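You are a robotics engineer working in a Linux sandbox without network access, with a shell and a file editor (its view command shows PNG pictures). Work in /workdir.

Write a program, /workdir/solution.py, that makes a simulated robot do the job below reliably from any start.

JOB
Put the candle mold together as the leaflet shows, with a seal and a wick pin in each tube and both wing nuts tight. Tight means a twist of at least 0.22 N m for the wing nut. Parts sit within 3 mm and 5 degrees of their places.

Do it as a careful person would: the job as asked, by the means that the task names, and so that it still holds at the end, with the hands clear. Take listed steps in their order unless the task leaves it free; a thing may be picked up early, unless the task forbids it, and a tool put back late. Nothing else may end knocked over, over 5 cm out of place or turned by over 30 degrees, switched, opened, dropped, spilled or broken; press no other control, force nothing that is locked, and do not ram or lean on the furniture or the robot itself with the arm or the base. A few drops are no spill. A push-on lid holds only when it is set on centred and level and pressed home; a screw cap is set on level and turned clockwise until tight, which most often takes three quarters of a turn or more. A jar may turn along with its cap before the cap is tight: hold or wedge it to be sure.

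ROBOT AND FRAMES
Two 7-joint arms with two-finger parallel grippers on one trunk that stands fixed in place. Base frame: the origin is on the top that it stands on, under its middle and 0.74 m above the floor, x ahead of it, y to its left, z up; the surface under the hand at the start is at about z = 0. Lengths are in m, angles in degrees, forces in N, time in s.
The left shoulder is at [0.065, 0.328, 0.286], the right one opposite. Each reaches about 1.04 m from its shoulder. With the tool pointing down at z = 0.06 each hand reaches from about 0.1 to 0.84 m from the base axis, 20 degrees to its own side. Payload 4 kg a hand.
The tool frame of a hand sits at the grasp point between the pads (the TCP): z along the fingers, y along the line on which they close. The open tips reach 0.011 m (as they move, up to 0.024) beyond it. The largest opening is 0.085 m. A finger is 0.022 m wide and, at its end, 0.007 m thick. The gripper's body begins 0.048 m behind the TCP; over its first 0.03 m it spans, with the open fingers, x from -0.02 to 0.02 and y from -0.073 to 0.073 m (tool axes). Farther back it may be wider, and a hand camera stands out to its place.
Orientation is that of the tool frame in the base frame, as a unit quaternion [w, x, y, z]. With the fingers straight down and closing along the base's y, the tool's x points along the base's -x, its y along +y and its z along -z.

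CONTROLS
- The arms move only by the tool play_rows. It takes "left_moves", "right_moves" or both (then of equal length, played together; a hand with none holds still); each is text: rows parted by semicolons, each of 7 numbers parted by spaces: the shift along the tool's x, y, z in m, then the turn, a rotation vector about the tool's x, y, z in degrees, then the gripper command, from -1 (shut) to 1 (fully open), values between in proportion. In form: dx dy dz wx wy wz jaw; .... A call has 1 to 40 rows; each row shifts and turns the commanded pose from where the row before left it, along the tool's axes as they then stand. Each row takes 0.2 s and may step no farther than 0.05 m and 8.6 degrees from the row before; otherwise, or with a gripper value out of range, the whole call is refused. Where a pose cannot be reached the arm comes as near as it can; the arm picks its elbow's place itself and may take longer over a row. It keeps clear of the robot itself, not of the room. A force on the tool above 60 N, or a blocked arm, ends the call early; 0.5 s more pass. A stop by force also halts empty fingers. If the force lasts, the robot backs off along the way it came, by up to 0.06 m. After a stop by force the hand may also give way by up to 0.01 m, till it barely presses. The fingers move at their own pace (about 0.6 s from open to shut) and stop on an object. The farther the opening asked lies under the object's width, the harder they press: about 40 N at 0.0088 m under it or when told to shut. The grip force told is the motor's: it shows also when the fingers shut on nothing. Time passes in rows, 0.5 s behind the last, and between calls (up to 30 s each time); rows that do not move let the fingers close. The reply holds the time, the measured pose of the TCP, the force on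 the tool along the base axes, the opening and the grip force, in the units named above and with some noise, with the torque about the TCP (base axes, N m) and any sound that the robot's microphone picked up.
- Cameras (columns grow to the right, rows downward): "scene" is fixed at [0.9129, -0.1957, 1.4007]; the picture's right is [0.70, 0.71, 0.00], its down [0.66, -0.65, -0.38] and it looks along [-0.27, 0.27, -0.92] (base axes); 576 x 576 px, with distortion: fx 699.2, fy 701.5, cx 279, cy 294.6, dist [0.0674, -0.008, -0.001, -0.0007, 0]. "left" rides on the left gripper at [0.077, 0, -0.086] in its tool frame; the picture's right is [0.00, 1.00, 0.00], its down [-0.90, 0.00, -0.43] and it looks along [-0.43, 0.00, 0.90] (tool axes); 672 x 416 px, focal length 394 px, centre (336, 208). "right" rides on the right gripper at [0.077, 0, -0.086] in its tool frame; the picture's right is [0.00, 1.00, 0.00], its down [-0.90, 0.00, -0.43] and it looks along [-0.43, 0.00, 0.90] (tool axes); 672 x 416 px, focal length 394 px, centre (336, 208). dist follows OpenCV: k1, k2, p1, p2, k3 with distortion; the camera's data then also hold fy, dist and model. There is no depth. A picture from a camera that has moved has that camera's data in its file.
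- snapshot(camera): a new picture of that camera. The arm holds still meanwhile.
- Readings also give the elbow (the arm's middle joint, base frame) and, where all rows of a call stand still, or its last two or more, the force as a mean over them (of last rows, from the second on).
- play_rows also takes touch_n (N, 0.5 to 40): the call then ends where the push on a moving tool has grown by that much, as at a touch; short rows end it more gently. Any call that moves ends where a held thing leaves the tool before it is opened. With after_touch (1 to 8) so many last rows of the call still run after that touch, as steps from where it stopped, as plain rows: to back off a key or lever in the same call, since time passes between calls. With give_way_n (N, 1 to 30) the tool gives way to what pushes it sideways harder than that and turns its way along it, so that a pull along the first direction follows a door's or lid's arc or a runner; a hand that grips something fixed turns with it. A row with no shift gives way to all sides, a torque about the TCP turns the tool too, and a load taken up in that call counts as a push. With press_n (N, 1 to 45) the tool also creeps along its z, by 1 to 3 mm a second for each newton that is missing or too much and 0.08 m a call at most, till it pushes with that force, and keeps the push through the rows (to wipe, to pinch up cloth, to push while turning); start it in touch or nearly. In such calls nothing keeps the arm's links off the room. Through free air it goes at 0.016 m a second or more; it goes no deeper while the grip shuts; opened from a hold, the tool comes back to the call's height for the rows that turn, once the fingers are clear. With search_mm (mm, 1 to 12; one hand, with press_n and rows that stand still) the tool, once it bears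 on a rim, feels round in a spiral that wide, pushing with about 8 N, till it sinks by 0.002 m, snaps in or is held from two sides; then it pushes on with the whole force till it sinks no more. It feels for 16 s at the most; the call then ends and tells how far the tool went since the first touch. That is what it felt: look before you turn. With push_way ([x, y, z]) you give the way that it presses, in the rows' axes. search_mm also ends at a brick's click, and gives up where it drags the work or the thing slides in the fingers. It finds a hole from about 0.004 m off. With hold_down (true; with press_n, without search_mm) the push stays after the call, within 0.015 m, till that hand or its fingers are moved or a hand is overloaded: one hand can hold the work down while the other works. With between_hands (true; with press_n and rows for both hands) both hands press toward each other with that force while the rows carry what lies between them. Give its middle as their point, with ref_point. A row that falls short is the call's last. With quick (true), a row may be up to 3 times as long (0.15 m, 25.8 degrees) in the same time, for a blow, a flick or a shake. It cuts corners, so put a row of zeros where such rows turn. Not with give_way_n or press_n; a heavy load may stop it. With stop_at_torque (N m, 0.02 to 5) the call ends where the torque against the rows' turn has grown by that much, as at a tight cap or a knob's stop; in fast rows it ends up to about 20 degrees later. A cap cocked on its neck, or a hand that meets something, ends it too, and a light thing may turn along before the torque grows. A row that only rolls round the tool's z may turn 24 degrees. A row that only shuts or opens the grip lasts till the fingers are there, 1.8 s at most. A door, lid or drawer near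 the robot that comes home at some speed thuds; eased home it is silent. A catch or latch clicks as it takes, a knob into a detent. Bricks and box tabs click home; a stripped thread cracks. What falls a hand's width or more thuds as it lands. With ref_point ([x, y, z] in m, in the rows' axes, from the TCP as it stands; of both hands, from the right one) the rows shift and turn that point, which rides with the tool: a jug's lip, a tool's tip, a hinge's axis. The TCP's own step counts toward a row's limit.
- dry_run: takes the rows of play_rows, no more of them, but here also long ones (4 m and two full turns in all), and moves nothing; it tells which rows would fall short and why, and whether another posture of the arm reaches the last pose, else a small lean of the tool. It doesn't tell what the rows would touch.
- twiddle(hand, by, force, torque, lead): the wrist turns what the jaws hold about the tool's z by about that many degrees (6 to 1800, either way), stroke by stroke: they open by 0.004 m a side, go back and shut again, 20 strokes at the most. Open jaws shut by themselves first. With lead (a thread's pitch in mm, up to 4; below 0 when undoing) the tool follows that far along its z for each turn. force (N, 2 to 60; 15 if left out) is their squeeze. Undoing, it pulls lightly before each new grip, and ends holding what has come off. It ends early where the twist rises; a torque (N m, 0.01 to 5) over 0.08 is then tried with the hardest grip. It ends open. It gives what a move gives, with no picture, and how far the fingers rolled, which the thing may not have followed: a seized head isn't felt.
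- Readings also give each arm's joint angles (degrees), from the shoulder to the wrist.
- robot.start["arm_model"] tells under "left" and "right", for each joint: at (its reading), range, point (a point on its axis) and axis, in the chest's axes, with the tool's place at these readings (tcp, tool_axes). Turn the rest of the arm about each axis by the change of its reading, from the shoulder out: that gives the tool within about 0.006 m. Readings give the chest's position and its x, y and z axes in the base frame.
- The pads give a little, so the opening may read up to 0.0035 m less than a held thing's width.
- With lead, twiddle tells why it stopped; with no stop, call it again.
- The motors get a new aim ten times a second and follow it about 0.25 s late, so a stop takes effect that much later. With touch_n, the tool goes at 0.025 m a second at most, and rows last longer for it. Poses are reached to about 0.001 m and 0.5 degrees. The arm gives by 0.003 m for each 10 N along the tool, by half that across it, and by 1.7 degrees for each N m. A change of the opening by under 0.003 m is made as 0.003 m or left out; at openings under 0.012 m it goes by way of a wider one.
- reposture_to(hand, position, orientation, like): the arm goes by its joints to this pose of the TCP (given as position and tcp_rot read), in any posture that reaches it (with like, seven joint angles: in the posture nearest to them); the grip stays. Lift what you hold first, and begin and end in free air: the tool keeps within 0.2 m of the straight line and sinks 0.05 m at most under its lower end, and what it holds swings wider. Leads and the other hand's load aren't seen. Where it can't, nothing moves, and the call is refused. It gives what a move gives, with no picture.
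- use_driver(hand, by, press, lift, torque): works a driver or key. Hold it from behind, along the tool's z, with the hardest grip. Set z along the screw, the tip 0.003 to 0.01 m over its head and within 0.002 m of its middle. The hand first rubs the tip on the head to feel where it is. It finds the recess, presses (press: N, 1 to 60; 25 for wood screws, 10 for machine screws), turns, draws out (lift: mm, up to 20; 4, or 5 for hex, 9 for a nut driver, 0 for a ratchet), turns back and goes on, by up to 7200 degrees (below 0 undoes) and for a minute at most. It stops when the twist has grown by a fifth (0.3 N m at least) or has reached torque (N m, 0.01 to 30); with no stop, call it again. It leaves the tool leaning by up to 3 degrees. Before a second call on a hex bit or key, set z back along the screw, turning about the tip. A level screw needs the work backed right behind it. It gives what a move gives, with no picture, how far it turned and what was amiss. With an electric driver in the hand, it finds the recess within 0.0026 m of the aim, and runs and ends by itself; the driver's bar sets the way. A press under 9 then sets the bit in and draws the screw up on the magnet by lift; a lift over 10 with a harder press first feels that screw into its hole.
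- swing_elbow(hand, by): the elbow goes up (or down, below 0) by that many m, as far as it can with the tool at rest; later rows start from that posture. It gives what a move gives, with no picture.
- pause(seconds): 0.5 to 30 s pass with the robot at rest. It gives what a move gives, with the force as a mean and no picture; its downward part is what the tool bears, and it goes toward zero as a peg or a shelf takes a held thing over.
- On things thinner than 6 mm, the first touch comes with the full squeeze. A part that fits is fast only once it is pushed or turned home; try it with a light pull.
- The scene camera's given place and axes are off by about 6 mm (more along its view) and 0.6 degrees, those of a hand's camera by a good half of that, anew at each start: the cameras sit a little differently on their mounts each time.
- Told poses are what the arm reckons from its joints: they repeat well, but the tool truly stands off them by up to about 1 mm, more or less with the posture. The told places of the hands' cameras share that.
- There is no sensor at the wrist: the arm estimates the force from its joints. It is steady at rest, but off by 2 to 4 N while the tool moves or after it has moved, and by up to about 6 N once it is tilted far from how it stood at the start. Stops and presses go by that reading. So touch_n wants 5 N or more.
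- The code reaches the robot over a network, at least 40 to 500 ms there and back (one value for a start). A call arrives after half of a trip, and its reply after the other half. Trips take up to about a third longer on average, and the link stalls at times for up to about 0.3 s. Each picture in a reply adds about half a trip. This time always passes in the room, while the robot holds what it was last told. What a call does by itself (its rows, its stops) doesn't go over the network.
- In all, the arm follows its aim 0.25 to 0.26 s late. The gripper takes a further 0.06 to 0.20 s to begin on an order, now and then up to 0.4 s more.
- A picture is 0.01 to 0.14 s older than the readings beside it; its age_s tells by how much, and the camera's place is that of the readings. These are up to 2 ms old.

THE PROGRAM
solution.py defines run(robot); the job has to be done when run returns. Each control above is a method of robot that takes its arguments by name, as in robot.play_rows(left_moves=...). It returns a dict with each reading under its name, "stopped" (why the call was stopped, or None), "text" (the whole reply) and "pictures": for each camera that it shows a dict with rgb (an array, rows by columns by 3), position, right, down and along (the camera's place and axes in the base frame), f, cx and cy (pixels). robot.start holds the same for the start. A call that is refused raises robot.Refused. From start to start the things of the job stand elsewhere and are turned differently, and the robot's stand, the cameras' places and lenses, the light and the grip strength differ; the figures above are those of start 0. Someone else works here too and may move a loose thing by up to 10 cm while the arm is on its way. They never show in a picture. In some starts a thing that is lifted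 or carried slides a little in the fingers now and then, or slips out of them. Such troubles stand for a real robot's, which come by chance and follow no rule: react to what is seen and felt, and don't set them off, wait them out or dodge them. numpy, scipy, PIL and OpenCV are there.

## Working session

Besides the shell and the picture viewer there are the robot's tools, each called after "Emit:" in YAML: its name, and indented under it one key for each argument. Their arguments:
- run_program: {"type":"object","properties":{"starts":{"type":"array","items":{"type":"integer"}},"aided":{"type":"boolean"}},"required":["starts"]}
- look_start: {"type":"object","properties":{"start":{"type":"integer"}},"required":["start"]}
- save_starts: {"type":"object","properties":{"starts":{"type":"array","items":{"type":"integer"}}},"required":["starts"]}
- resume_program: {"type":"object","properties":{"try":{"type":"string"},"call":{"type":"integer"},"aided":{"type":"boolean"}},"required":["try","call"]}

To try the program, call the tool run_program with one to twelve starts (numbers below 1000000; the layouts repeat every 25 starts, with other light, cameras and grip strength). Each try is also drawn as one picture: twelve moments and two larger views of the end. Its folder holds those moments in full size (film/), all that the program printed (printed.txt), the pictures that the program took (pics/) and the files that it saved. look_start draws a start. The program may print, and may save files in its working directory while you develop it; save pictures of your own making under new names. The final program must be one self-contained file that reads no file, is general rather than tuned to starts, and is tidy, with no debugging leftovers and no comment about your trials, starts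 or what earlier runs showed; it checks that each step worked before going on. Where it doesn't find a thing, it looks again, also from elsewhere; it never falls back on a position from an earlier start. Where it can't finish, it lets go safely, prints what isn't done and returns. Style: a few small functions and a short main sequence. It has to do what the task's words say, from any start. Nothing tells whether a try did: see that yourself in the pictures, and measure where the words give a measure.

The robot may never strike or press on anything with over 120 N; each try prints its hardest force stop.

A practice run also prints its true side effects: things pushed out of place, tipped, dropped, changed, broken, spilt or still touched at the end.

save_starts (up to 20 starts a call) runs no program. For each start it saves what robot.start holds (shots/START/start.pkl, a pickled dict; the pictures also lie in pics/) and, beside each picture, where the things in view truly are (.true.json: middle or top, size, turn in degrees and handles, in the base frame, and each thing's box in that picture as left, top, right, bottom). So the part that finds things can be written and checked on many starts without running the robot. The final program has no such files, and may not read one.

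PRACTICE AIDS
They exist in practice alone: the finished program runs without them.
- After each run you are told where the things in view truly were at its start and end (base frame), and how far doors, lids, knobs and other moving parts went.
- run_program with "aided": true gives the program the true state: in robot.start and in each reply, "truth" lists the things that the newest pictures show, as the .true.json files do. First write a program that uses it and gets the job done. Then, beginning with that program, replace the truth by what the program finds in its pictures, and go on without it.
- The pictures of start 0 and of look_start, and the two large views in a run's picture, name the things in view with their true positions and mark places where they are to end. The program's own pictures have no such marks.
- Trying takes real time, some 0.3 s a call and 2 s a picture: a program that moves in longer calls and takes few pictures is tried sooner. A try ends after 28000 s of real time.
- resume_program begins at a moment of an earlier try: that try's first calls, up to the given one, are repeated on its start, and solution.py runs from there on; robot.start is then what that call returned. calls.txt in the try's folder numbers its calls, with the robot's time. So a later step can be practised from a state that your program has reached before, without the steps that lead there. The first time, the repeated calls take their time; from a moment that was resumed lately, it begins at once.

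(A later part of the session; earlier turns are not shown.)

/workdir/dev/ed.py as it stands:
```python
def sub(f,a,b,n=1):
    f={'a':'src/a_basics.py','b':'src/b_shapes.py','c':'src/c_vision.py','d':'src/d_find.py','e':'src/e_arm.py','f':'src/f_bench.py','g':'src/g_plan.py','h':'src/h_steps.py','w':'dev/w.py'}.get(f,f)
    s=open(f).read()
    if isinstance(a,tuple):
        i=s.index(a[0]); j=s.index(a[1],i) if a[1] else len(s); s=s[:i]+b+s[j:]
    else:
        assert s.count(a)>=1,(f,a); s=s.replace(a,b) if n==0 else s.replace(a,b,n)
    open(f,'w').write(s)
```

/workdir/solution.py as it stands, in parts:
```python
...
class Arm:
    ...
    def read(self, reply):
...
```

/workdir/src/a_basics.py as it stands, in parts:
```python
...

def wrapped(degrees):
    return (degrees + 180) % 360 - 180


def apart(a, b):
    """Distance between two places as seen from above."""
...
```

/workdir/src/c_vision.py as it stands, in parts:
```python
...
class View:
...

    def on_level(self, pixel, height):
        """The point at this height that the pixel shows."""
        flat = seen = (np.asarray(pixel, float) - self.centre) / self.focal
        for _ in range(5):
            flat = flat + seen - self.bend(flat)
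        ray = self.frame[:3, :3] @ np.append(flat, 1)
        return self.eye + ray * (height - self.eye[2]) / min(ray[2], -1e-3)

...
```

```bash
cd /workdir && python - <<'E'
import re
p='src/a_basics.py'; s=open(p).read(); old='def wrapped(degrees):\n    return (degrees + 180) % 360 - 180\n\n\n'; assert old in s; open(p,'w').write(s.replace(old,''))
p='src/c_vision.py'; s=open(p).read(); a=s.index('    def on_level'); b=s.index('    def ',a+10); print(s[a:b]); open(p,'w').write(s[:a]+s[b:])
E
cat src/*.py > solution.py; python tmp/lint.py | head -3; sed -n 38,104p src/c_vision.py
```

```text
    def on_level(self, pixel, height):
        """The point at this height that the pixel shows."""
        flat = seen = (np.asarray(pixel, float) - self.centre) / self.focal
        for _ in range(5):
            flat = flat + seen - self.bend(flat)
        ray = self.frame[:3, :3] @ np.append(flat, 1)
        return self.eye + ray * (height - self.eye[2]) / min(ray[2], -1e-3)


unused ['run'] ['run', '__post_init__']
confirm False
confirm False


class View:
    """A picture with the pose of its camera and a mask of what the hand hides."""

    def __init__(self, picture, tint=1.0, correction=np.eye(4)):
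        self.rgb = (picture["rgb"] * tint).astype(np.float32)
        self.masks = colour_masks(self.rgb)
        self.told = camera_frame(picture)
        self.frame = self.told @ correction
        self.focal = np.array([picture["f"], picture.get("fy", picture["f"])], float)
        self.centre = np.array([picture["cx"], picture["cy"]], float)
        self.lens = np.append(np.asarray(picture.get("dist", ()), float), np.zeros(5))[:5]
        self.hidden = np.zeros(self.rgb.shape[:2], np.uint8)

    @property
    def eye(self):
        return self.frame[:3, 3]

    def bend(self, flat):
        if not self.lens.any():
            return flat
        k1, k2, p1, p2, k3 = self.lens
        x, y = flat[..., 0], flat[..., 1]
        r2 = np.minimum(x * x + y * y, 2.0)
        gain = 1 + r2 * (k1 + r2 * (k2 + r2 * k3))
        return np.stack([x * gain + 2 * p1 * x * y + p2 * (r2 + 2 * x * x),
                         y * gain + p1 * (r2 + 2 * y * y) + 2 * p2 * x * y], axis=-1)

    def pixels(self, points):
        local = (points - self.eye) @ self.frame[:3, :3]
        return self.centre + self.focal * self.bend(local[..., :2] / np.maximum(local[..., 2:], 0.005))

    def scale(self, point):
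        """Pixels to the metre at this point."""
        return self.focal[0] / max((point - self.eye) @ self.frame[:3, 2], 0.02)

    def sample(self, image, pixels):
        spots = pixels.reshape(len(pixels), -1, 2).astype(np.float32)
        values = cv2.remap(image.astype(np.float32, copy=False), spots, None, cv2.INTER_LINEAR)
        return values.reshape(pixels.shape[:-1] + image.shape[2:])

    def cells(self, pixels):
        """The nearest columns and rows, and whether they show the room."""
        height, width = self.hidden.shape
        columns, rows = (np.clip(pixels[..., k] + 0.5, 0, size - 1).astype(int) for k, size in enumerate((width, height)))
        inside = (columns > 3) & (columns < width - 4) & (rows > 3) & (rows < height - 4)
        return columns, rows, inside & (self.hidden[rows, columns] == 0)

    def shows(self, pixels):
        return self.cells(pixels)[2]

    def silhouette(self, solids, frame):
        mask = np.zeros_like(self.hidden)
        for solid in solids:
            hull = cv2.convexHull(np.int32(np.clip(self.pixels(carry(frame, solid)), -4000, 4000) * 8))
            cv2.fillConvexPoly(mask, hull, 1, shift=3)
        return mask

    def hide(self, solids, frame, margin=3):
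        self.hidden = self.hidden | cv2.dilate(self.silhouette(solids, frame), np.ones((2 * margin + 1,) * 2, np.uint8))


def hull_points(view, solid, frame):
    """Evenly spaced points on a solid's outline, their outward normals, and the outline in pixels."""
    pixels = view.pixels(carry(frame, solid))
    order = cv2.convexHull(pixels.astype(np.float32), returnPoints=False).ravel()
```

```bash
cd /workdir && cp solution.py bak/final_1.py && rm -rf bak/src_10 && cp -r src bak/src_10 && df -h /workdir | tail -1
```

```text
/dev/vda        252G  8.6G   73G  11% /
```

Emit:
run_program:
  starts: [200,201,202,203,204,205,206,207,208,209,210,211]

```text
start 200: the program ran to its end; ended at 1774 s after 981 calls; force stops 0; side effects: none; picture: runs/042_start200/film.png
truly, at the start (base frame, m): mold tube middle [0.356, 0.04, 0.059], turned 52.0 degrees; rubber seal middle [0.437, -0.082, 0.018], turned 9.0 degrees; wick pin middle [0.424, -0.01, 0.077], turned 52.0 degrees; mold tube middle [0.226, -0.064, 0.059], turned -116.0 degrees; rubber seal middle [0.328, -0.023, 0.018], turned -26.0 degrees; wick pin middle [0.376, -0.076, 0.077], turned 52.0 degrees; mold tube middle [0.742, 0.578, 0.05], turned 23.0 degrees; rubber seal middle [0.751, 0.129, 0.009], turned -163.0 degrees; wick pin middle [0.686, 0.33, 0.077], turned 52.0 degrees; mold tube middle [0.738, 0.474, 0.059], turned -59.0 degrees; rubber seal middle [0.614, 0.523, 0.014], turned 70.0 degrees; wick pin middle [0.734, 0.392, 0.077], turned 52.0 degrees; pouring pan middle [0.602, 0.122, 0.025], turned 52.0 degrees; fiber washer middle [0.362, -0.148, 0.021], turned 52.0 degrees; fiber washer middle [0.803, 0.422, 0.021], turned 52.0 degrees; wing nut middle [0.287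, -0.194, 0.007], turned 175.0 degrees
truly, at the end (base frame, m): mold tube middle [0.495, 0.168, 0.076], turned 97.0 degrees; rubber seal middle [0.459, 0.122, 0.032], turned 92.0 degrees; wick pin middle [0.496, 0.167, 0.091], turned 68.0 degrees; mold tube middle [0.46, 0.122, 0.076], turned -39.0 degrees; wick pin middle [0.46, 0.124, 0.091], turned 83.0 degrees; mold tube middle [0.566, 0.26, 0.076], turned 10.0 degrees; wick pin middle [0.53, 0.217, 0.091], turned 37.0 degrees; mold tube middle [0.53, 0.214, 0.076], turned -50.0 degrees; wick pin middle [0.564, 0.259, 0.091], turned 36.0 degrees; pouring pan middle [0.513, 0.192, 0.134], turned 52.0 degrees; fiber washer middle [0.428, 0.082, 0.132], turned -3.0 degrees; fiber washer middle [0.597, 0.3, 0.132], turned 90.0 degrees; wing nut middle [0.428, 0.082, 0.145], turned -100.0 degrees; wing nut middle [0.596, 0.301, 0.145], turned -67.0 degrees
The mold is together and both wing nuts are tight.

start 201: the program ran to its end; ended at 1997 s after 962 calls; force stops 0; side effects: none; picture: runs/042_start201/film.png
truly, at the start (base frame, m): mold tube middle [0.299, -0.023, 0.059], turned 54.0 degrees; rubber seal middle [0.243, -0.078, 0.018], turned -49.0 degrees; wick pin middle [0.368, -0.071, 0.077], turned 54.0 degrees; mold tube middle [0.144, -0.223, 0.05], turned 157.0 degrees; rubber seal middle [0.37, -0.17, 0.018], turned -139.0 degrees; wick pin middle [0.322, -0.139, 0.077], turned 54.0 degrees; mold tube middle [0.76, 0.278, 0.059], turned 52.0 degrees; rubber seal middle [0.864, 0.289, 0.009], turned -19.0 degrees; wick pin middle [0.619, 0.278, 0.077], turned 54.0 degrees; mold tube middle [0.607, 0.501, 0.059], turned 99.0 degrees; rubber seal middle [0.672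, 0.123, 0.013], turned 139.0 degrees; wick pin middle [0.664, 0.342, 0.077], turned 54.0 degrees; pouring pan middle [0.542, 0.067, 0.025], turned 54.0 degrees; fiber washer middle [0.311, -0.211, 0.021], turned 54.0 degrees; fiber washer middle [0.732, 0.373, 0.021], turned 54.0 degrees; wing nut middle [0.184, -0.11, 0.015], turned -56.0 degrees
truly, at the end (base frame, m): mold tube middle [0.433, 0.11, 0.076], turned 126.0 degrees; wick pin middle [0.434, 0.109, 0.091], turned 70.0 degrees; mold tube middle [0.467, 0.157, 0.076], turned -180.0 degrees; rubber seal middle [0.467, 0.157, 0.032], turned -109.0 degrees; wick pin middle [0.467, 0.155, 0.091], turned 100.0 degrees; mold tube middle [0.501, 0.204, 0.076], turned 79.0 degrees; rubber seal middle [0.501, 0.204, 0.032], turned 40.0 degrees; wick pin middle [0.4, 0.064, 0.091], turned 24.0 degrees; mold tube middle [0.399, 0.063, 0.076], turned -99.0 degrees; wick pin middle [0.499, 0.202, 0.091], turned 40.0 degrees; pouring pan middle [0.451, 0.134, 0.134], turned 54.0 degrees; fiber washer middle [0.37, 0.021, 0.132], turned 7.0 degrees; fiber washer middle [0.53, 0.246, 0.132], turned 55.0 degrees; wing nut middle [0.53, 0.246, 0.145], turned -72.0 degrees; wing nut middle [0.369, 0.022, 0.145], turned -109.0 degrees
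Trying again: the seal is not where it was.
The mold is together and both wing nuts are tight.

start 202: the program ran to its end; ended at 2084 s after 1150 calls; force stops 0; side effects: none; picture: runs/042_start202/film.png
truly, at the start (base frame, m): mold tube middle [0.134, -0.066, 0.059], turned -69.0 degrees; rubber seal middle [0.344, -0.177, 0.018], turned 78.0 degrees; wick pin middle [0.343, -0.087, 0.077], turned 34.0 degrees; mold tube middle [0.203, -0.322, 0.05], turned -42.0 degrees; rubber seal middle [0.294, -0.248, 0.018], turned 81.0 degrees; wick pin middle [0.277, -0.134, 0.077], turned 34.0 degrees; mold tube middle [0.659, 0.215, 0.059], turned 70.0 degrees; rubber seal middle [0.752, 0.33, 0.018], turned -118.0 degrees; wick pin middle [0.697, 0.156, 0.077], turned 34.0 degrees; mold tube middle [0.66, 0.312, 0.059], turned -114.0 degrees; rubber seal middle [0.74, 0.012, 0.009], turned 26.0 degrees; wick pin middle [0.761, 0.201, 0.077], turned 34.0 degrees; pouring pan middle [0.577, -0.016, 0.025], turned -144.0 degrees; fiber washer middle [0.242, -0.199, 0.021], turned 34.0 degrees; fiber washer middle [0.836, 0.208, 0.021], turned 34.0 degrees; wing nut middle [0.121, -0.189, 0.007], turned -130.0 degrees
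truly, at the end (base frame, m): mold tube middle [0.513, 0.095, 0.076], turned 7.0 degrees; rubber seal middle [0.417, 0.029, 0.032], turned 141.0 degrees; wick pin middle [0.417, 0.029, 0.091], turned 49.0 degrees; mold tube middle [0.561, 0.128, 0.076], turned 78.0 degrees; wick pin middle [0.466, 0.064, 0.091], turned 65.0 degrees; mold tube middle [0.465, 0.062, 0.076], turned 139.0 degrees; wick pin middle [0.512, 0.097, 0.091], turned 16.0 degrees; mold tube middle [0.417, 0.029, 0.076], turned -109.0 degrees; wick pin middle [0.56, 0.127, 0.091], turned 20.0 degrees; pouring pan middle [0.49, 0.079, 0.134], turned -146.0 degrees; fiber washer middle [0.375, 0.001, 0.132], turned 142.0 degrees; fiber washer middle [0.603, 0.156, 0.132], turned 70.0 degrees; wing nut middle [0.375, 0.001, 0.145], turned -111.0 degrees; wing nut middle [0.603, 0.157, 0.145], turned -79.0 degrees
Trying again: the fingers did not get hold of the wing nut.
The mold is together and both wing nuts are tight.

start 203: the program ran to its end; ended at 2287 s after 1056 calls; force stops 0; side effects: none; picture: runs/042_start203/film.png
truly, at the start (base frame, m): mold tube middle [0.386, -0.089, 0.059], turned 175.0 degrees; rubber seal middle [0.339, -0.204, 0.018], turned -79.0 degrees; wick pin middle [0.366, -0.033, 0.077], turned 47.0 degrees; mold tube middle [0.229, 0.014, 0.059], turned -45.0 degrees; rubber seal middle [0.208, -0.116, 0.018], turned 71.0 degrees; wick pin middle [0.311, -0.094, 0.077], turned 47.0 degrees; mold tube middle [0.616, -0.008, 0.05], turned 83.0 degrees; rubber seal middle [0.824, 0.226, 0.009], turned 143.0 degrees; wick pin middle [0.66, 0.28, 0.077], turned 47.0 degrees; mold tube middle [0.75, 0.303, 0.059], turned -171.0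 degrees; rubber seal middle [0.714, 0.123, 0.009], turned 21.0 degrees; wick pin middle [0.713, 0.337, 0.077], turned 47.0 degrees; pouring pan middle [0.556, 0.081, 0.025], turned 47.0 degrees; fiber washer middle [0.291, -0.164, 0.021], turned 47.0 degrees; fiber washer middle [0.785, 0.36, 0.021], turned 47.0 degrees; wing nut middle [0.234, -0.214, 0.007], turned -55.0 degrees
truly, at the end (base frame, m): mold tube middle [0.453, 0.138, 0.076], turned 137.0 degrees; wick pin middle [0.454, 0.137, 0.091], turned 62.0 degrees; mold tube middle [0.414, 0.096, 0.076], turned 18.0 degrees; wick pin middle [0.412, 0.096, 0.091], turned 76.0 degrees; mold tube middle [0.493, 0.18, 0.076], turned 111.0 degrees; wick pin middle [0.491, 0.18, 0.091], turned 30.0 degrees; mold tube middle [0.533, 0.222, 0.076], turned -105.0 degrees; wick pin middle [0.534, 0.223, 0.091], turned 30.0 degrees; pouring pan middle [0.473, 0.16, 0.134], turned 47.0 degrees; fiber washer middle [0.378, 0.059, 0.132], turned -11.0 degrees; fiber washer middle [0.567, 0.26, 0.132], turned 82.0 degrees; wing nut middle [0.567, 0.26, 0.145], turned 93.0 degrees; wing nut middle [0.378, 0.059, 0.145], turned -102.0 degrees
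Trying again: the seal is not where it was.
Trying again: the left arm was stopped: stopped in row 1 (left hand): the held thing left the tool; the commanded pose is now the measured one.
Trying again: the fingers did not get hold of the wing nut.
The mold is together and both wing nuts are tight.

start 204: the program ran to its end; ended at 2089 s after 1035 calls; force stops 0; side effects: none; picture: runs/042_start204/film.png
truly, at the start (base frame, m): mold tube middle [0.271, -0.342, 0.019], turned 175.0 degrees; rubber seal middle [0.377, -0.152, 0.018], turned 9.0 degrees; wick pin middle [0.346, -0.089, 0.077], turned 36.0 degrees; mold tube middle [0.197, -0.041, 0.059], turned -30.0 degrees; rubber seal middle [0.324, -0.197, 0.018], turned 36.0 degrees; wick pin middle [0.281, -0.138, 0.077], turned 36.0 degrees; mold tube middle [0.64, 0.415, 0.05], turned -35.0 degrees; rubber seal middle [0.848, 0.289, 0.014], turned 173.0 degrees; wick pin middle [0.693, 0.164, 0.077], turned 36.0 degrees; mold tube middle [0.713, 0.346, 0.059], turned 175.0 degrees; rubber seal middle [0.697, -0.043, 0.009], turned -86.0 degrees; wick pin middle [0.756, 0.211, 0.077], turned 36.0 degrees; pouring pan middle [0.554, -0.012, 0.025], turned 36.0 degrees; fiber washer middle [0.248, -0.203, 0.021], turned 36.0 degrees; fiber washer middle [0.831, 0.22, 0.021], turned 36.0 degrees; wing nut middle [0.183, -0.192, 0.009], turned -166.0 degrees
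truly, at the end (base frame, m): mold tube middle [0.557, 0.132, 0.076], turned -94.0 degrees; wick pin middle [0.414, 0.029, 0.091], turned 52.0 degrees; mold tube middle [0.416, 0.03, 0.076], turned 35.0 degrees; rubber seal middle [0.416, 0.03, 0.032], turned 138.0 degrees; wick pin middle [0.464, 0.063, 0.091], turned 65.0 degrees; mold tube middle [0.463, 0.064, 0.076], turned -15.0 degrees; wick pin middle [0.509, 0.096, 0.091], turned 20.0 degrees; mold tube middle [0.51, 0.098, 0.076], turned -180.0 degrees; wick pin middle [0.558, 0.131, 0.091], turned 34.0 degrees; pouring pan middle [0.486, 0.081, 0.134], turned 36.0 degrees; fiber washer middle [0.374, 0.0, 0.132], turned 144.0 degrees; fiber washer middle [0.598, 0.163, 0.132], turned 84.0 degrees; wing nut middle [0.598, 0.162, 0.145], turned -88.0 degrees; wing nut middle [0.375, 0.0, 0.145], turned -117.0 degrees
The mold is together and both wing nuts are tight.

start 205: the program ran to its end; ended at 1899 s after 973 calls; force stops 0; side effects: none; picture: runs/042_start205/film.png
truly, at the start (base frame, m): mold tube middle [0.114, -0.173, 0.019], turned -44.0 degrees; rubber seal middle [0.262, -0.085, 0.018], turned -17.0 degrees; wick pin middle [0.363, -0.069, 0.077], turned 46.0 degrees; mold tube middle [0.33, -0.172, 0.059], turned 58.0 degrees; wick pin middle [0.307, -0.129, 0.077], turned 46.0 degrees; mold tube middle [0.826, 0.378, 0.05], turned 169.0 degrees; rubber seal middle [0.606, -0.059, 0.009], turned 101.0 degrees; wick pin middle [0.661, 0.241, 0.077], turned 46.0 degrees; mold tube middle [0.651, 0.419, 0.059], turned 70.0 degrees; rubber seal middle [0.864, 0.317, 0.014], turned -164.0 degrees; wick pin middle [0.715, 0.297, 0.077], turned 46.0 degrees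; pouring pan middle [0.554, 0.043, 0.025], turned 46.0 degrees; fiber washer middle [0.286, -0.199, 0.021], turned 46.0 degrees; fiber washer middle [0.787, 0.319, 0.021], turned 46.0 degrees; wing nut middle [0.193, -0.058, 0.015], turned -74.0 degrees; wing nut middle [0.798, 0.148, 0.007], turned 147.0 degrees
truly, at the end (base frame, m): mold tube middle [0.533, 0.185, 0.076], turned 80.0 degrees; wick pin middle [0.494, 0.142, 0.091], turned 72.0 degrees; mold tube middle [0.411, 0.06, 0.076], turned 20.0 degrees; wick pin middle [0.413, 0.06, 0.091], turned 60.0 degrees; mold tube middle [0.492, 0.144, 0.076], turned -158.0 degrees; wick pin middle [0.451, 0.1, 0.091], turned 30.0 degrees; mold tube middle [0.452, 0.101, 0.076], turned 62.0 degrees; wick pin middle [0.531, 0.183, 0.091], turned 32.0 degrees; pouring pan middle [0.471, 0.123, 0.134], turned 46.0 degrees; fiber washer middle [0.376, 0.024, 0.132], turned 15.0 degrees; fiber washer middle [0.568, 0.222, 0.132], turned 86.0 degrees; wing nut middle [0.376, 0.024, 0.145], turned -103.0 degrees; wing nut middle [0.568, 0.222, 0.145], turned -80.0 degrees
Trying again: the left arm was stopped: stopped in row 4 (left hand): the held thing left the tool; the commanded pose is now the measured one.
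The mold is together and both wing nuts are tight.

start 206: the program ran to its end; ended at 2024 s after 992 calls; force stops 0; side effects: none; picture: runs/042_start206/film.png
truly, at the start (base frame, m): mold tube middle [0.161, -0.075, 0.059], turned -56.0 degrees; rubber seal middle [0.38, -0.122, 0.018], turned 39.0 degrees; wick pin middle [0.334, -0.062, 0.077], turned 39.0 degrees; mold tube middle [0.223, -0.016, 0.059], turned -132.0 degrees; rubber seal middle [0.318, -0.172, 0.018], turned 39.0 degrees; wick pin middle [0.272, -0.115, 0.077], turned 39.0 degrees; mold tube middle [0.894, 0.167, 0.02], turned 38.0 degrees; rubber seal middle [0.765, 0.203, 0.018], turned -100.0 degrees; wick pin middle [0.669, 0.208, 0.077], turned 39.0 degrees; mold tube middle [0.656, -0.032, 0.05], turned 100.0 degrees; rubber seal middle [0.566, -0.056, 0.009], turned 83.0 degrees; wick pin middle [0.729, 0.257, 0.077], turned 39.0 degrees; pouring pan middle [0.538, 0.025, 0.025], turned 39.0 degrees; fiber washer middle [0.242, -0.181, 0.021], turned 39.0 degrees; fiber washer middle [0.803, 0.27, 0.021], turned 39.0 degrees; wing nut middle [0.126, -0.136, 0.007], turned -142.0 degrees
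truly, at the end (base frame, m): mold tube middle [0.444, 0.095, 0.076], turned -71.0 degrees; rubber seal middle [0.444, 0.095, 0.032], turned 70.0 degrees; wick pin middle [0.445, 0.094, 0.091], turned 53.0 degrees; mold tube middle [0.399, 0.059, 0.076], turned -76.0 degrees; wick pin middle [0.4, 0.059, 0.091], turned 68.0 degrees; mold tube middle [0.535, 0.169, 0.076], turned -153.0 degrees; wick pin middle [0.49, 0.131, 0.091], turned 23.0 degrees; mold tube middle [0.489, 0.132, 0.076], turned 130.0 degrees; rubber seal middle [0.49, 0.132, 0.032], turned 144.0 degrees; wick pin middle [0.536, 0.168, 0.091], turned 23.0 degrees; pouring pan middle [0.467, 0.114, 0.134], turned 39.0 degrees; fiber washer middle [0.359, 0.027, 0.132], turned 131.0 degrees; fiber washer middle [0.575, 0.2, 0.132], turned 84.0 degrees; wing nut middle [0.574, 0.201, 0.145], turned -85.0 degrees; wing nut middle [0.359, 0.028, 0.145], turned -109.0 degrees
Trying again: the wing nut is not where it was.
The mold is together and both wing nuts are tight.

start 207: the program ran to its end; ended at 3729 s after 1736 calls; force stops 0; side effects: mold nut0 on the floor; picture: runs/042_start207/film.png
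truly, at the start (base frame, m): mold tube middle [0.237, -0.027, 0.059], turned 34.0 degrees; rubber seal middle [0.225, -0.268, 0.018], turned -135.0 degrees; wick pin middle [0.286, -0.096, 0.077], turned 34.0 degrees; mold tube middle [0.059, -0.227, 0.05], turned -7.0 degrees; rubber seal middle [0.339, -0.194, 0.018], turned 111.0 degrees; wick pin middle [0.219, -0.143, 0.077], turned 34.0 degrees; mold tube middle [0.66, 0.353, 0.059], turned 38.0 degrees; rubber seal middle [0.761, 0.114, 0.018], turned 13.0 degrees; wick pin middle [0.642, 0.145, 0.077], turned 34.0 degrees; mold tube middle [0.775, 0.351, 0.05], turned -39.0 degrees; rubber seal middle [0.702, -0.026, 0.009], turned 20.0 degrees; wick pin middle [0.706, 0.189, 0.077], turned 34.0 degrees; pouring pan middle [0.496, -0.027, 0.025], turned 34.0 degrees; fiber washer middle [0.184, -0.207, 0.021], turned 34.0 degrees; fiber washer middle [0.781, 0.196, 0.021], turned 34.0 degrees; wing nut middle [0.836, 0.082, 0.007], turned 168.0 degrees
truly, at the end (base frame, m): mold tube middle [0.408, 0.052, 0.076], turned 85.0 degrees; wick pin middle [0.405, 0.055, 0.091], turned 48.0 degrees; mold tube middle [0.504, 0.116, 0.076], turned 4.0 degrees; wick pin middle [0.362, 0.023, 0.091], turned 64.0 degrees; mold tube middle [0.36, 0.019, 0.076], turned 12.0 degrees; wick pin middle [0.453, 0.087, 0.091], turned 19.0 degrees; mold tube middle [0.456, 0.084, 0.076], turned -13.0 degrees; wick pin middle [0.501, 0.119, 0.091], turned 19.0 degrees; pouring pan middle [0.432, 0.069, 0.134], turned 34.0 degrees; fiber washer middle [0.317, -0.008, 0.132], turned 142.0 degrees; fiber washer middle [0.546, 0.146, 0.132], turned 78.0 degrees; wing nut middle [0.318, -0.009, 0.145], turned -1.0 degrees
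Trying again: the wing nut is not where it was.
Trying again: no loose part of this kind is in sight and within reach.
Trying again: no loose part of this kind is in sight and within reach.
Trying again: no loose part of this kind is in sight and within reach.
Trying again: no loose part of this kind is in sight and within reach.
Trying again: no loose part of this kind is in sight and within reach.
Trying again: no loose part of this kind is in sight and within reach.
Trying again: no loose part of this kind is in sight and within reach.
Not finished: no loose part of this kind is in sight and within reach. Not fitted: 1 x wing nut.

start 208: the program ran to its end; ended at 2400 s after 1011 calls; force stops 0; side effects: none; picture: runs/042_start208/film.png
truly, at the start (base frame, m): mold tube middle [0.227, -0.044, 0.059], turned 38.0 degrees; rubber seal middle [0.293, -0.166, 0.018], turned 61.0 degrees; wick pin middle [0.281, -0.11, 0.077], turned 38.0 degrees; mold tube middle [0.132, -0.121, 0.059], turned -20.0 degrees; rubber seal middle [0.065, -0.24, 0.009], turned 34.0 degrees; wick pin middle [0.218, -0.162, 0.077], turned 38.0 degrees; mold tube middle [0.551, -0.127, 0.019], turned -145.0 degrees; rubber seal middle [0.791, 0.268, 0.009], turned -134.0 degrees; wick pin middle [0.618, 0.156, 0.077], turned 38.0 degrees; mold tube middle [0.7, 0.014, 0.05], turned -171.0 degrees; rubber seal middle [0.664, 0.117, 0.018], turned 108.0 degrees; wick pin middle [0.679, 0.205, 0.077], turned 38.0 degrees; pouring pan middle [0.486, -0.025, 0.025], turned 38.0 degrees; fiber washer middle [0.188, -0.228, 0.021], turned 38.0 degrees; fiber washer middle [0.753, 0.217, 0.021], turned 38.0 degrees; wing nut middle [0.154, -0.026, 0.015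], turned -37.0 degrees
truly, at the end (base frame, m): mold tube middle [0.346, 0.011, 0.076], turned 84.0 degrees; rubber seal middle [0.346, 0.01, 0.032], turned 102.0 degrees; wick pin middle [0.348, 0.01, 0.091], turned 53.0 degrees; mold tube middle [0.393, 0.047, 0.076], turned 69.0 degrees; wick pin middle [0.484, 0.12, 0.091], turned 82.0 degrees; mold tube middle [0.484, 0.119, 0.076], turned -97.0 degrees; rubber seal middle [0.438, 0.083, 0.032], turned -167.0 degrees; wick pin middle [0.394, 0.046, 0.091], turned 24.0 degrees; mold tube middle [0.438, 0.083, 0.076], turned -5.0 degrees; rubber seal middle [0.393, 0.047, 0.032], turned -162.0 degrees; wick pin middle [0.439, 0.082, 0.091], turned 8.0 degrees; pouring pan middle [0.415, 0.065, 0.134], turned 38.0 degrees; fiber washer middle [0.306, -0.02, 0.132], turned -7.0 degrees; fiber washer middle [0.523, 0.151, 0.132], turned 81.0 degrees; wing nut middle [0.523, 0.15, 0.145], turned -86.0 degrees; wing nut middle [0.307, -0.021, 0.145], turned -126.0 degrees
Trying again: the seal is not where it was.
The mold is together and both wing nuts are tight.

start 209: the program ran to its end; ended at 1994 s after 848 calls; force stops 0; side effects: none; picture: runs/042_start209/film.png
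truly, at the start (base frame, m): mold tube middle [0.305, -0.389, 0.05], turned 158.0 degrees; rubber seal middle [0.556, -0.245, 0.018], turned -79.0 degrees; wick pin middle [0.459, -0.145, 0.077], turned 81.0 degrees; mold tube middle [0.357, -0.191, 0.059], turned -108.0 degrees; rubber seal middle [0.483, -0.378, 0.009], turned 176.0 degrees; wick pin middle [0.449, -0.226, 0.077], turned 81.0 degrees; mold tube middle [0.699, 0.182, 0.05], turned 53.0 degrees; rubber seal middle [0.388, 0.412, 0.018], turned 5.0 degrees; wick pin middle [0.524, 0.28, 0.077], turned 81.0 degrees; mold tube middle [0.703, 0.271, 0.05], turned 103.0 degrees; rubber seal middle [0.44, 0.473, 0.018], turned 1.0 degrees; wick pin middle [0.536, 0.358, 0.077], turned 81.0 degrees; pouring pan middle [0.551, 0.057, 0.025], turned 81.0 degrees; fiber washer middle [0.472, -0.295, 0.021], turned 81.0 degrees; fiber washer middle [0.582, 0.417, 0.021], turned 81.0 degrees; wing nut middle [0.346, -0.26, 0.015], turned -164.0 degrees
truly, at the end (base frame, m): mold tube middle [0.305, -0.389, 0.05], turned 158.0 degrees; rubber seal middle [0.443, 0.103, 0.032], turned -92.0 degrees; wick pin middle [0.442, 0.099, 0.091], turned 111.0 degrees; mold tube middle [0.358, -0.191, 0.059], turned -108.0 degrees; rubber seal middle [0.45, 0.161, 0.033], turned -172.0 degrees; wick pin middle [0.459, 0.159, 0.09], turned 109.0 degrees; mold tube middle [0.699, 0.182, 0.05], turned 53.0 degrees; rubber seal middle [0.434, 0.046, 0.032], turned -74.0 degrees; wick pin middle [0.438, 0.044, 0.091], turned 51.0 degrees; mold tube middle [0.703, 0.271, 0.05], turned 103.0 degrees; rubber seal middle [0.425, -0.012, 0.032], turned -85.0 degrees; wick pin middle [0.429, -0.012, 0.091], turned 37.0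 degrees; pouring pan middle [0.552, 0.057, 0.025], turned 81.0 degrees; fiber washer middle [0.472, -0.295, 0.021], turned 81.0 degrees; fiber washer middle [0.582, 0.417, 0.021], turned 81.0 degrees; wing nut middle [0.346, -0.26, 0.015], turned -164.0 degrees
Trying again: the wick pin is not to be seen in its place.
Trying again: the wick pin is not where it was.
Trying again: the fingers did not get hold of the wick pin.
Trying again: no loose part of this kind is in sight and within reach.
Trying again: the wick pin is not where it was.
Trying again: no loose part of this kind is in sight and within reach.
Trying again: the wick pin is not where it was.
Not finished: the wick pin is not where it was. Not fitted: 1 x wick pin. Not fitted: 4 x tube. Not fitted: 1 x pan. Not fitted: 2 x washer. Not fitted: 2 x wing nut.

start 210: the program ran to its end; ended at 2107 s after 964 calls; force stops 0; side effects: none; picture: runs/042_start210/film.png
truly, at the start (base frame, m): mold tube middle [0.245, -0.051, 0.059], turned -174.0 degrees; rubber seal middle [0.163, -0.149, 0.018], turned -99.0 degrees; wick pin middle [0.364, -0.114, 0.077], turned 53.0 degrees; mold tube middle [0.265, -0.148, 0.059], turned 117.0 degrees; rubber seal middle [0.34, -0.323, 0.018], turned 88.0 degrees; mold tube middle [0.694, 0.384, 0.059], turned 102.0 degrees; rubber seal middle [0.572, 0.426, 0.018], turned -122.0 degrees; wick pin middle [0.621, 0.23, 0.077], turned 53.0 degrees; mold tube middle [0.795, 0.373, 0.05], turned 53.0 degrees; rubber seal middle [0.64, 0.465, 0.013], turned 107.0 degrees; wick pin middle [0.668, 0.293, 0.077], turned 53.0 degrees; pouring pan middle [0.563, -0.028, 0.02], turned -125.0 degrees; fiber washer middle [0.304, -0.253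, 0.021], turned 53.0 degrees; fiber washer middle [0.736, 0.323, 0.021], turned 53.0 degrees; wing nut middle [0.163, -0.228, 0.007], turned 45.0 degrees; wing nut middle [0.792, 0.296, 0.015], turned -134.0 degrees
truly, at the end (base frame, m): mold tube middle [0.466, 0.113, 0.076], turned -81.0 degrees; wick pin middle [0.464, 0.112, 0.091], turned 83.0 degrees; mold tube middle [0.396, 0.02, 0.076], turned 109.0 degrees; rubber seal middle [0.397, 0.02, 0.032], turned 57.0 degrees; wick pin middle [0.502, 0.157, 0.091], turned 97.0 degrees; mold tube middle [0.431, 0.066, 0.076], turned 98.0 degrees; rubber seal middle [0.431, 0.066, 0.032], turned -111.0 degrees; wick pin middle [0.398, 0.019, 0.091], turned 23.0 degrees; mold tube middle [0.5, 0.159, 0.076], turned 68.0 degrees; wick pin middle [0.431, 0.064, 0.091], turned 23.0 degrees; pouring pan middle [0.448, 0.09, 0.134], turned -127.0 degrees; fiber washer middle [0.365, -0.021, 0.132], turned -9.0 degrees; fiber washer middle [0.531, 0.2, 0.132], turned 99.0 degrees; wing nut middle [0.531, 0.2, 0.145], turned -79.0 degrees; wing nut middle [0.365, -0.021, 0.145], turned 68.0 degrees
Trying again: the pan is not where it was.
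The mold is together and both wing nuts are tight.

start 211: the program ran to its end; ended at 2178 s after 990 calls; force stops 0; side effects: none; picture: runs/042_start211/film.png
truly, at the start (base frame, m): mold tube middle [0.206, -0.03, 0.059], turned 89.0 degrees; rubber seal middle [0.46, -0.06, 0.018], turned -136.0 degrees; wick pin middle [0.414, -0.007, 0.077], turned 49.0 degrees; mold tube middle [0.37, -0.273, 0.019], turned 174.0 degrees; rubber seal middle [0.417, -0.118, 0.018], turned 49.0 degrees; wick pin middle [0.362, -0.07, 0.077], turned 49.0 degrees; mold tube middle [0.717, 0.482, 0.059], turned 41.0 degrees; rubber seal middle [0.601, -0.058, 0.009], turned -59.0 degrees; wick pin middle [0.697, 0.316, 0.077], turned 49.0 degrees; mold tube middle [0.82, 0.485, 0.05], turned 99.0 degrees; rubber seal middle [0.929, 0.318, 0.009], turned -17.0 degrees; wick pin middle [0.748, 0.375, 0.077], turned 49.0 degrees; pouring pan middle [0.6, 0.113, 0.025], turned 49.0 degrees; fiber washer middle [0.344, -0.141, 0.021], turned 49.0 degrees; fiber washer middle [0.819, 0.4, 0.021], turned 49.0 degrees; wing nut middle [0.269, -0.118, 0.015], turned 171.0 degrees
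truly, at the end (base frame, m): mold tube middle [0.457, 0.123, 0.076], turned 72.0 degrees; wick pin middle [0.458, 0.124, 0.091], turned 63.0 degrees; mold tube middle [0.572, 0.254, 0.076], turned 155.0 degrees; rubber seal middle [0.534, 0.21, 0.032], turned 153.0 degrees; wick pin middle [0.496, 0.167, 0.091], turned 78.0 degrees; mold tube middle [0.495, 0.166, 0.076], turned 47.0 degrees; rubber seal middle [0.495, 0.167, 0.032], turned -9.0 degrees; wick pin middle [0.532, 0.209, 0.091], turned 34.0 degrees; mold tube middle [0.534, 0.21, 0.076], turned 113.0 degrees; wick pin middle [0.573, 0.255, 0.091], turned 35.0 degrees; pouring pan middle [0.514, 0.19, 0.134], turned 49.0 degrees; fiber washer middle [0.423, 0.085, 0.132], turned -9.0 degrees; fiber washer middle [0.605, 0.293, 0.132], turned 88.0 degrees; wing nut middle [0.423, 0.085, 0.145], turned -102.0 degrees; wing nut middle [0.605, 0.292, 0.145], turned -66.0 degrees
The mold is together and both wing nuts are tight.
```

```bash
cd /workdir; ls -ld --time-style=full-iso runs/042* | awk '{print substr($7,1,5),$9}' | tr '\n' ' '; ls runs/042_start207; ls runs/042_start207/film; ls runs/042_start207/pics | wc -l; cat runs/042_start209/printed.txt; ls runs/042_start209/pics | grep png | tr '\n' ' ' | sed 's/_left.png/L/g;s/_right.png/R/g'; cat runs/042_start209/pics/$(ls runs/042_start209/pics | grep json | sed -n 50p); cat dev/h.py
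```

```text
02:26 runs/042_start200 02:36 runs/042_start201 02:49 runs/042_start202 02:48 runs/042_start203 02:44 runs/042_start204 02:28 runs/042_start205 02:35 runs/042_start206 03:14 runs/042_start207 02:49 runs/042_start208 01:56 runs/042_start209 02:43 runs/042_start210 02:40 runs/042_start211 calls.txt
film
film.png
pics
printed.txt
solution.py
00_0s.png
01_82s.png
02_195s.png
03_310s.png
04_607s.png
05_933s.png
06_1281s.png
07_1753s.png
08_2398s.png
09_2802s.png
10_3283s.png
11_3729s.png
1244
Trying again: the wick pin is not to be seen in its place.
Trying again: the wick pin is not where it was.
Trying again: the fingers did not get hold of the wick pin.
Trying again: no loose part of this kind is in sight and within reach.
Trying again: the wick pin is not where it was.
Trying again: no loose part of this kind is in sight and within reach.
Trying again: the wick pin is not where it was.
Not finished: the wick pin is not where it was. Not fitted: 1 x wick pin. Not fitted: 4 x tube. Not fitted: 1 x pan. Not fitted: 2 x washer. Not fitted: 2 x wing nut.
000L 000R 000_scene.png 007_scene.png 010R 012R 016R 019R 023R 028L 030L 034L 037L 041L 044L 046L 049L 051L 054L 056L 059L 061L 064L 066L 069L 073L 075L 078L 082L 086L 090L 096L 098L 106L 109L 111L 115L 122L 124L 132L 134L 136L 140L 146L 149L 157L 160R 163R 166R 172R 174R 182R 190R 198R 207R 214R 222R 226L 229L 238L 247L 255L 268L 270L 272L 275L 281L 283L 290L 292L 294L 298L 303L 305L 312L 315L 318L 321L 326L 329L 337L 339L 341L 344L 349L 352L 358L 360L 363L 371L 375L 377L 379L 381L 383L 385L 387L 389L 391L 393L 395L 397L 401L 403L 405L 407L 410L 417L 426L 429L 431L 433L 435L 437L 440L 442L 444L 446L 448L 450L 452L 455L 457L 459L 462L 465L 470L 485L 489L 491L 493L 495L 497L 499L 501L 503L 505L 507L 509L 511L 513L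 515L 517L 521R 523R 525R 527R 529R 531R 533R 535R 537R 539R 541R 543R 545R 547R 552L 554L 556L 558L 560L 562L 564L 566L 568L 570L 572L 574L 576L 579L 583R 585R 587R 589R 591R 593R 595R 597R 599R 601R 603R 605R 607R 610R 620L 623L 625L 627L 629L 631L 633L 635L 637L 639L 641L 643L 645L 649L 651L 653L 656L 659L 662L 670L 673L 675L 677L 680L 682L 684L 686L 688L 690L 692L 694L 696L 698L 700L 702L 705R 707R 709R 711R 714R 716R 718R 720R 722R 724R 726R 728R 730R 732R 736L 738L 740L 742L 744L 746L 748L 751L 753L 755L 757L 759L 761L 764L 767R 769R 771R 773R 775R 777R 779R 781R 783R 785R 788R 790R 792R 794R 803L 806L 808L 810L 812L 814L 816L 818L 820L 823L 825L 827L 829L 832L 834L 836L 838L 841L 847L 857L 860L 863L 865L 867L 869L 871L 873L 875L 877L 879L 881L 883L 886L 888L 890L 893L 897L 904L {"position": [0.4903, 0.2084, 0.3071], "right": [0.778, -0.6283, 0.0014], "down": [-0.5979, -0.7395, 0.3094], "along": [-0.1933, -0.2414, -0.9509], "f": 394.5, "cx": 336.0, "cy": 208.0, "age_s": 0.048}

# ================= dev harness
import pickle as _pickle, time as _time, traceback as _tb
np.set_printoptions(precision=4,suppress=True,linewidth=200)
_LOG=open('dev.txt','w'); _print=print
def log(*a): _print(*a,file=_LOG,flush=True)
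def desc(F): return 'p %s tilt %.1f>%.0f yaw %.1f'%(np.round(F[:3,3]*1000,1),angle_between(F[:3,2],Z),heading(F[:3,2]),heading(F[:3,0]))
def _strip(r):
    r=dict(r); r['pictures']={k:{a:b for a,b in p.items() if a!='rgb'} for k,p in r.get('pictures',{}).items()}; return r
class Spy:
    def __init__(s,robot,n=0):
        s._r=robot; s.start=robot.start; s.Refused=robot.Refused; s.n=n; s.f=open('log.pkl','wb'); s.last=robot.start; s.truth=robot.start.get('truth')
        _pickle.dump((n,'start',{},_strip(robot.start)),s.f)
    def __getattr__(s,name):
        def call(**k):
            s.n+=1
            try: r=getattr(s._r,name)(**k)
            except s.Refused as e:
                _pickle.dump((s.n,name,k,str(e)),s.f); log('   REFUSED',s.n,name,e); raise
            _pickle.dump((s.n,name,k,_strip(r)),s.f); s.f.flush()
            if 'time_s' in r and 'left_position' in r: s.last=r
            if r.get('truth'): s.truth=r['truth']
            if r.get('stopped'): log('   #%d %s stopped: %s'%(s.n,name,r['stopped']))
            return r
        return call
```

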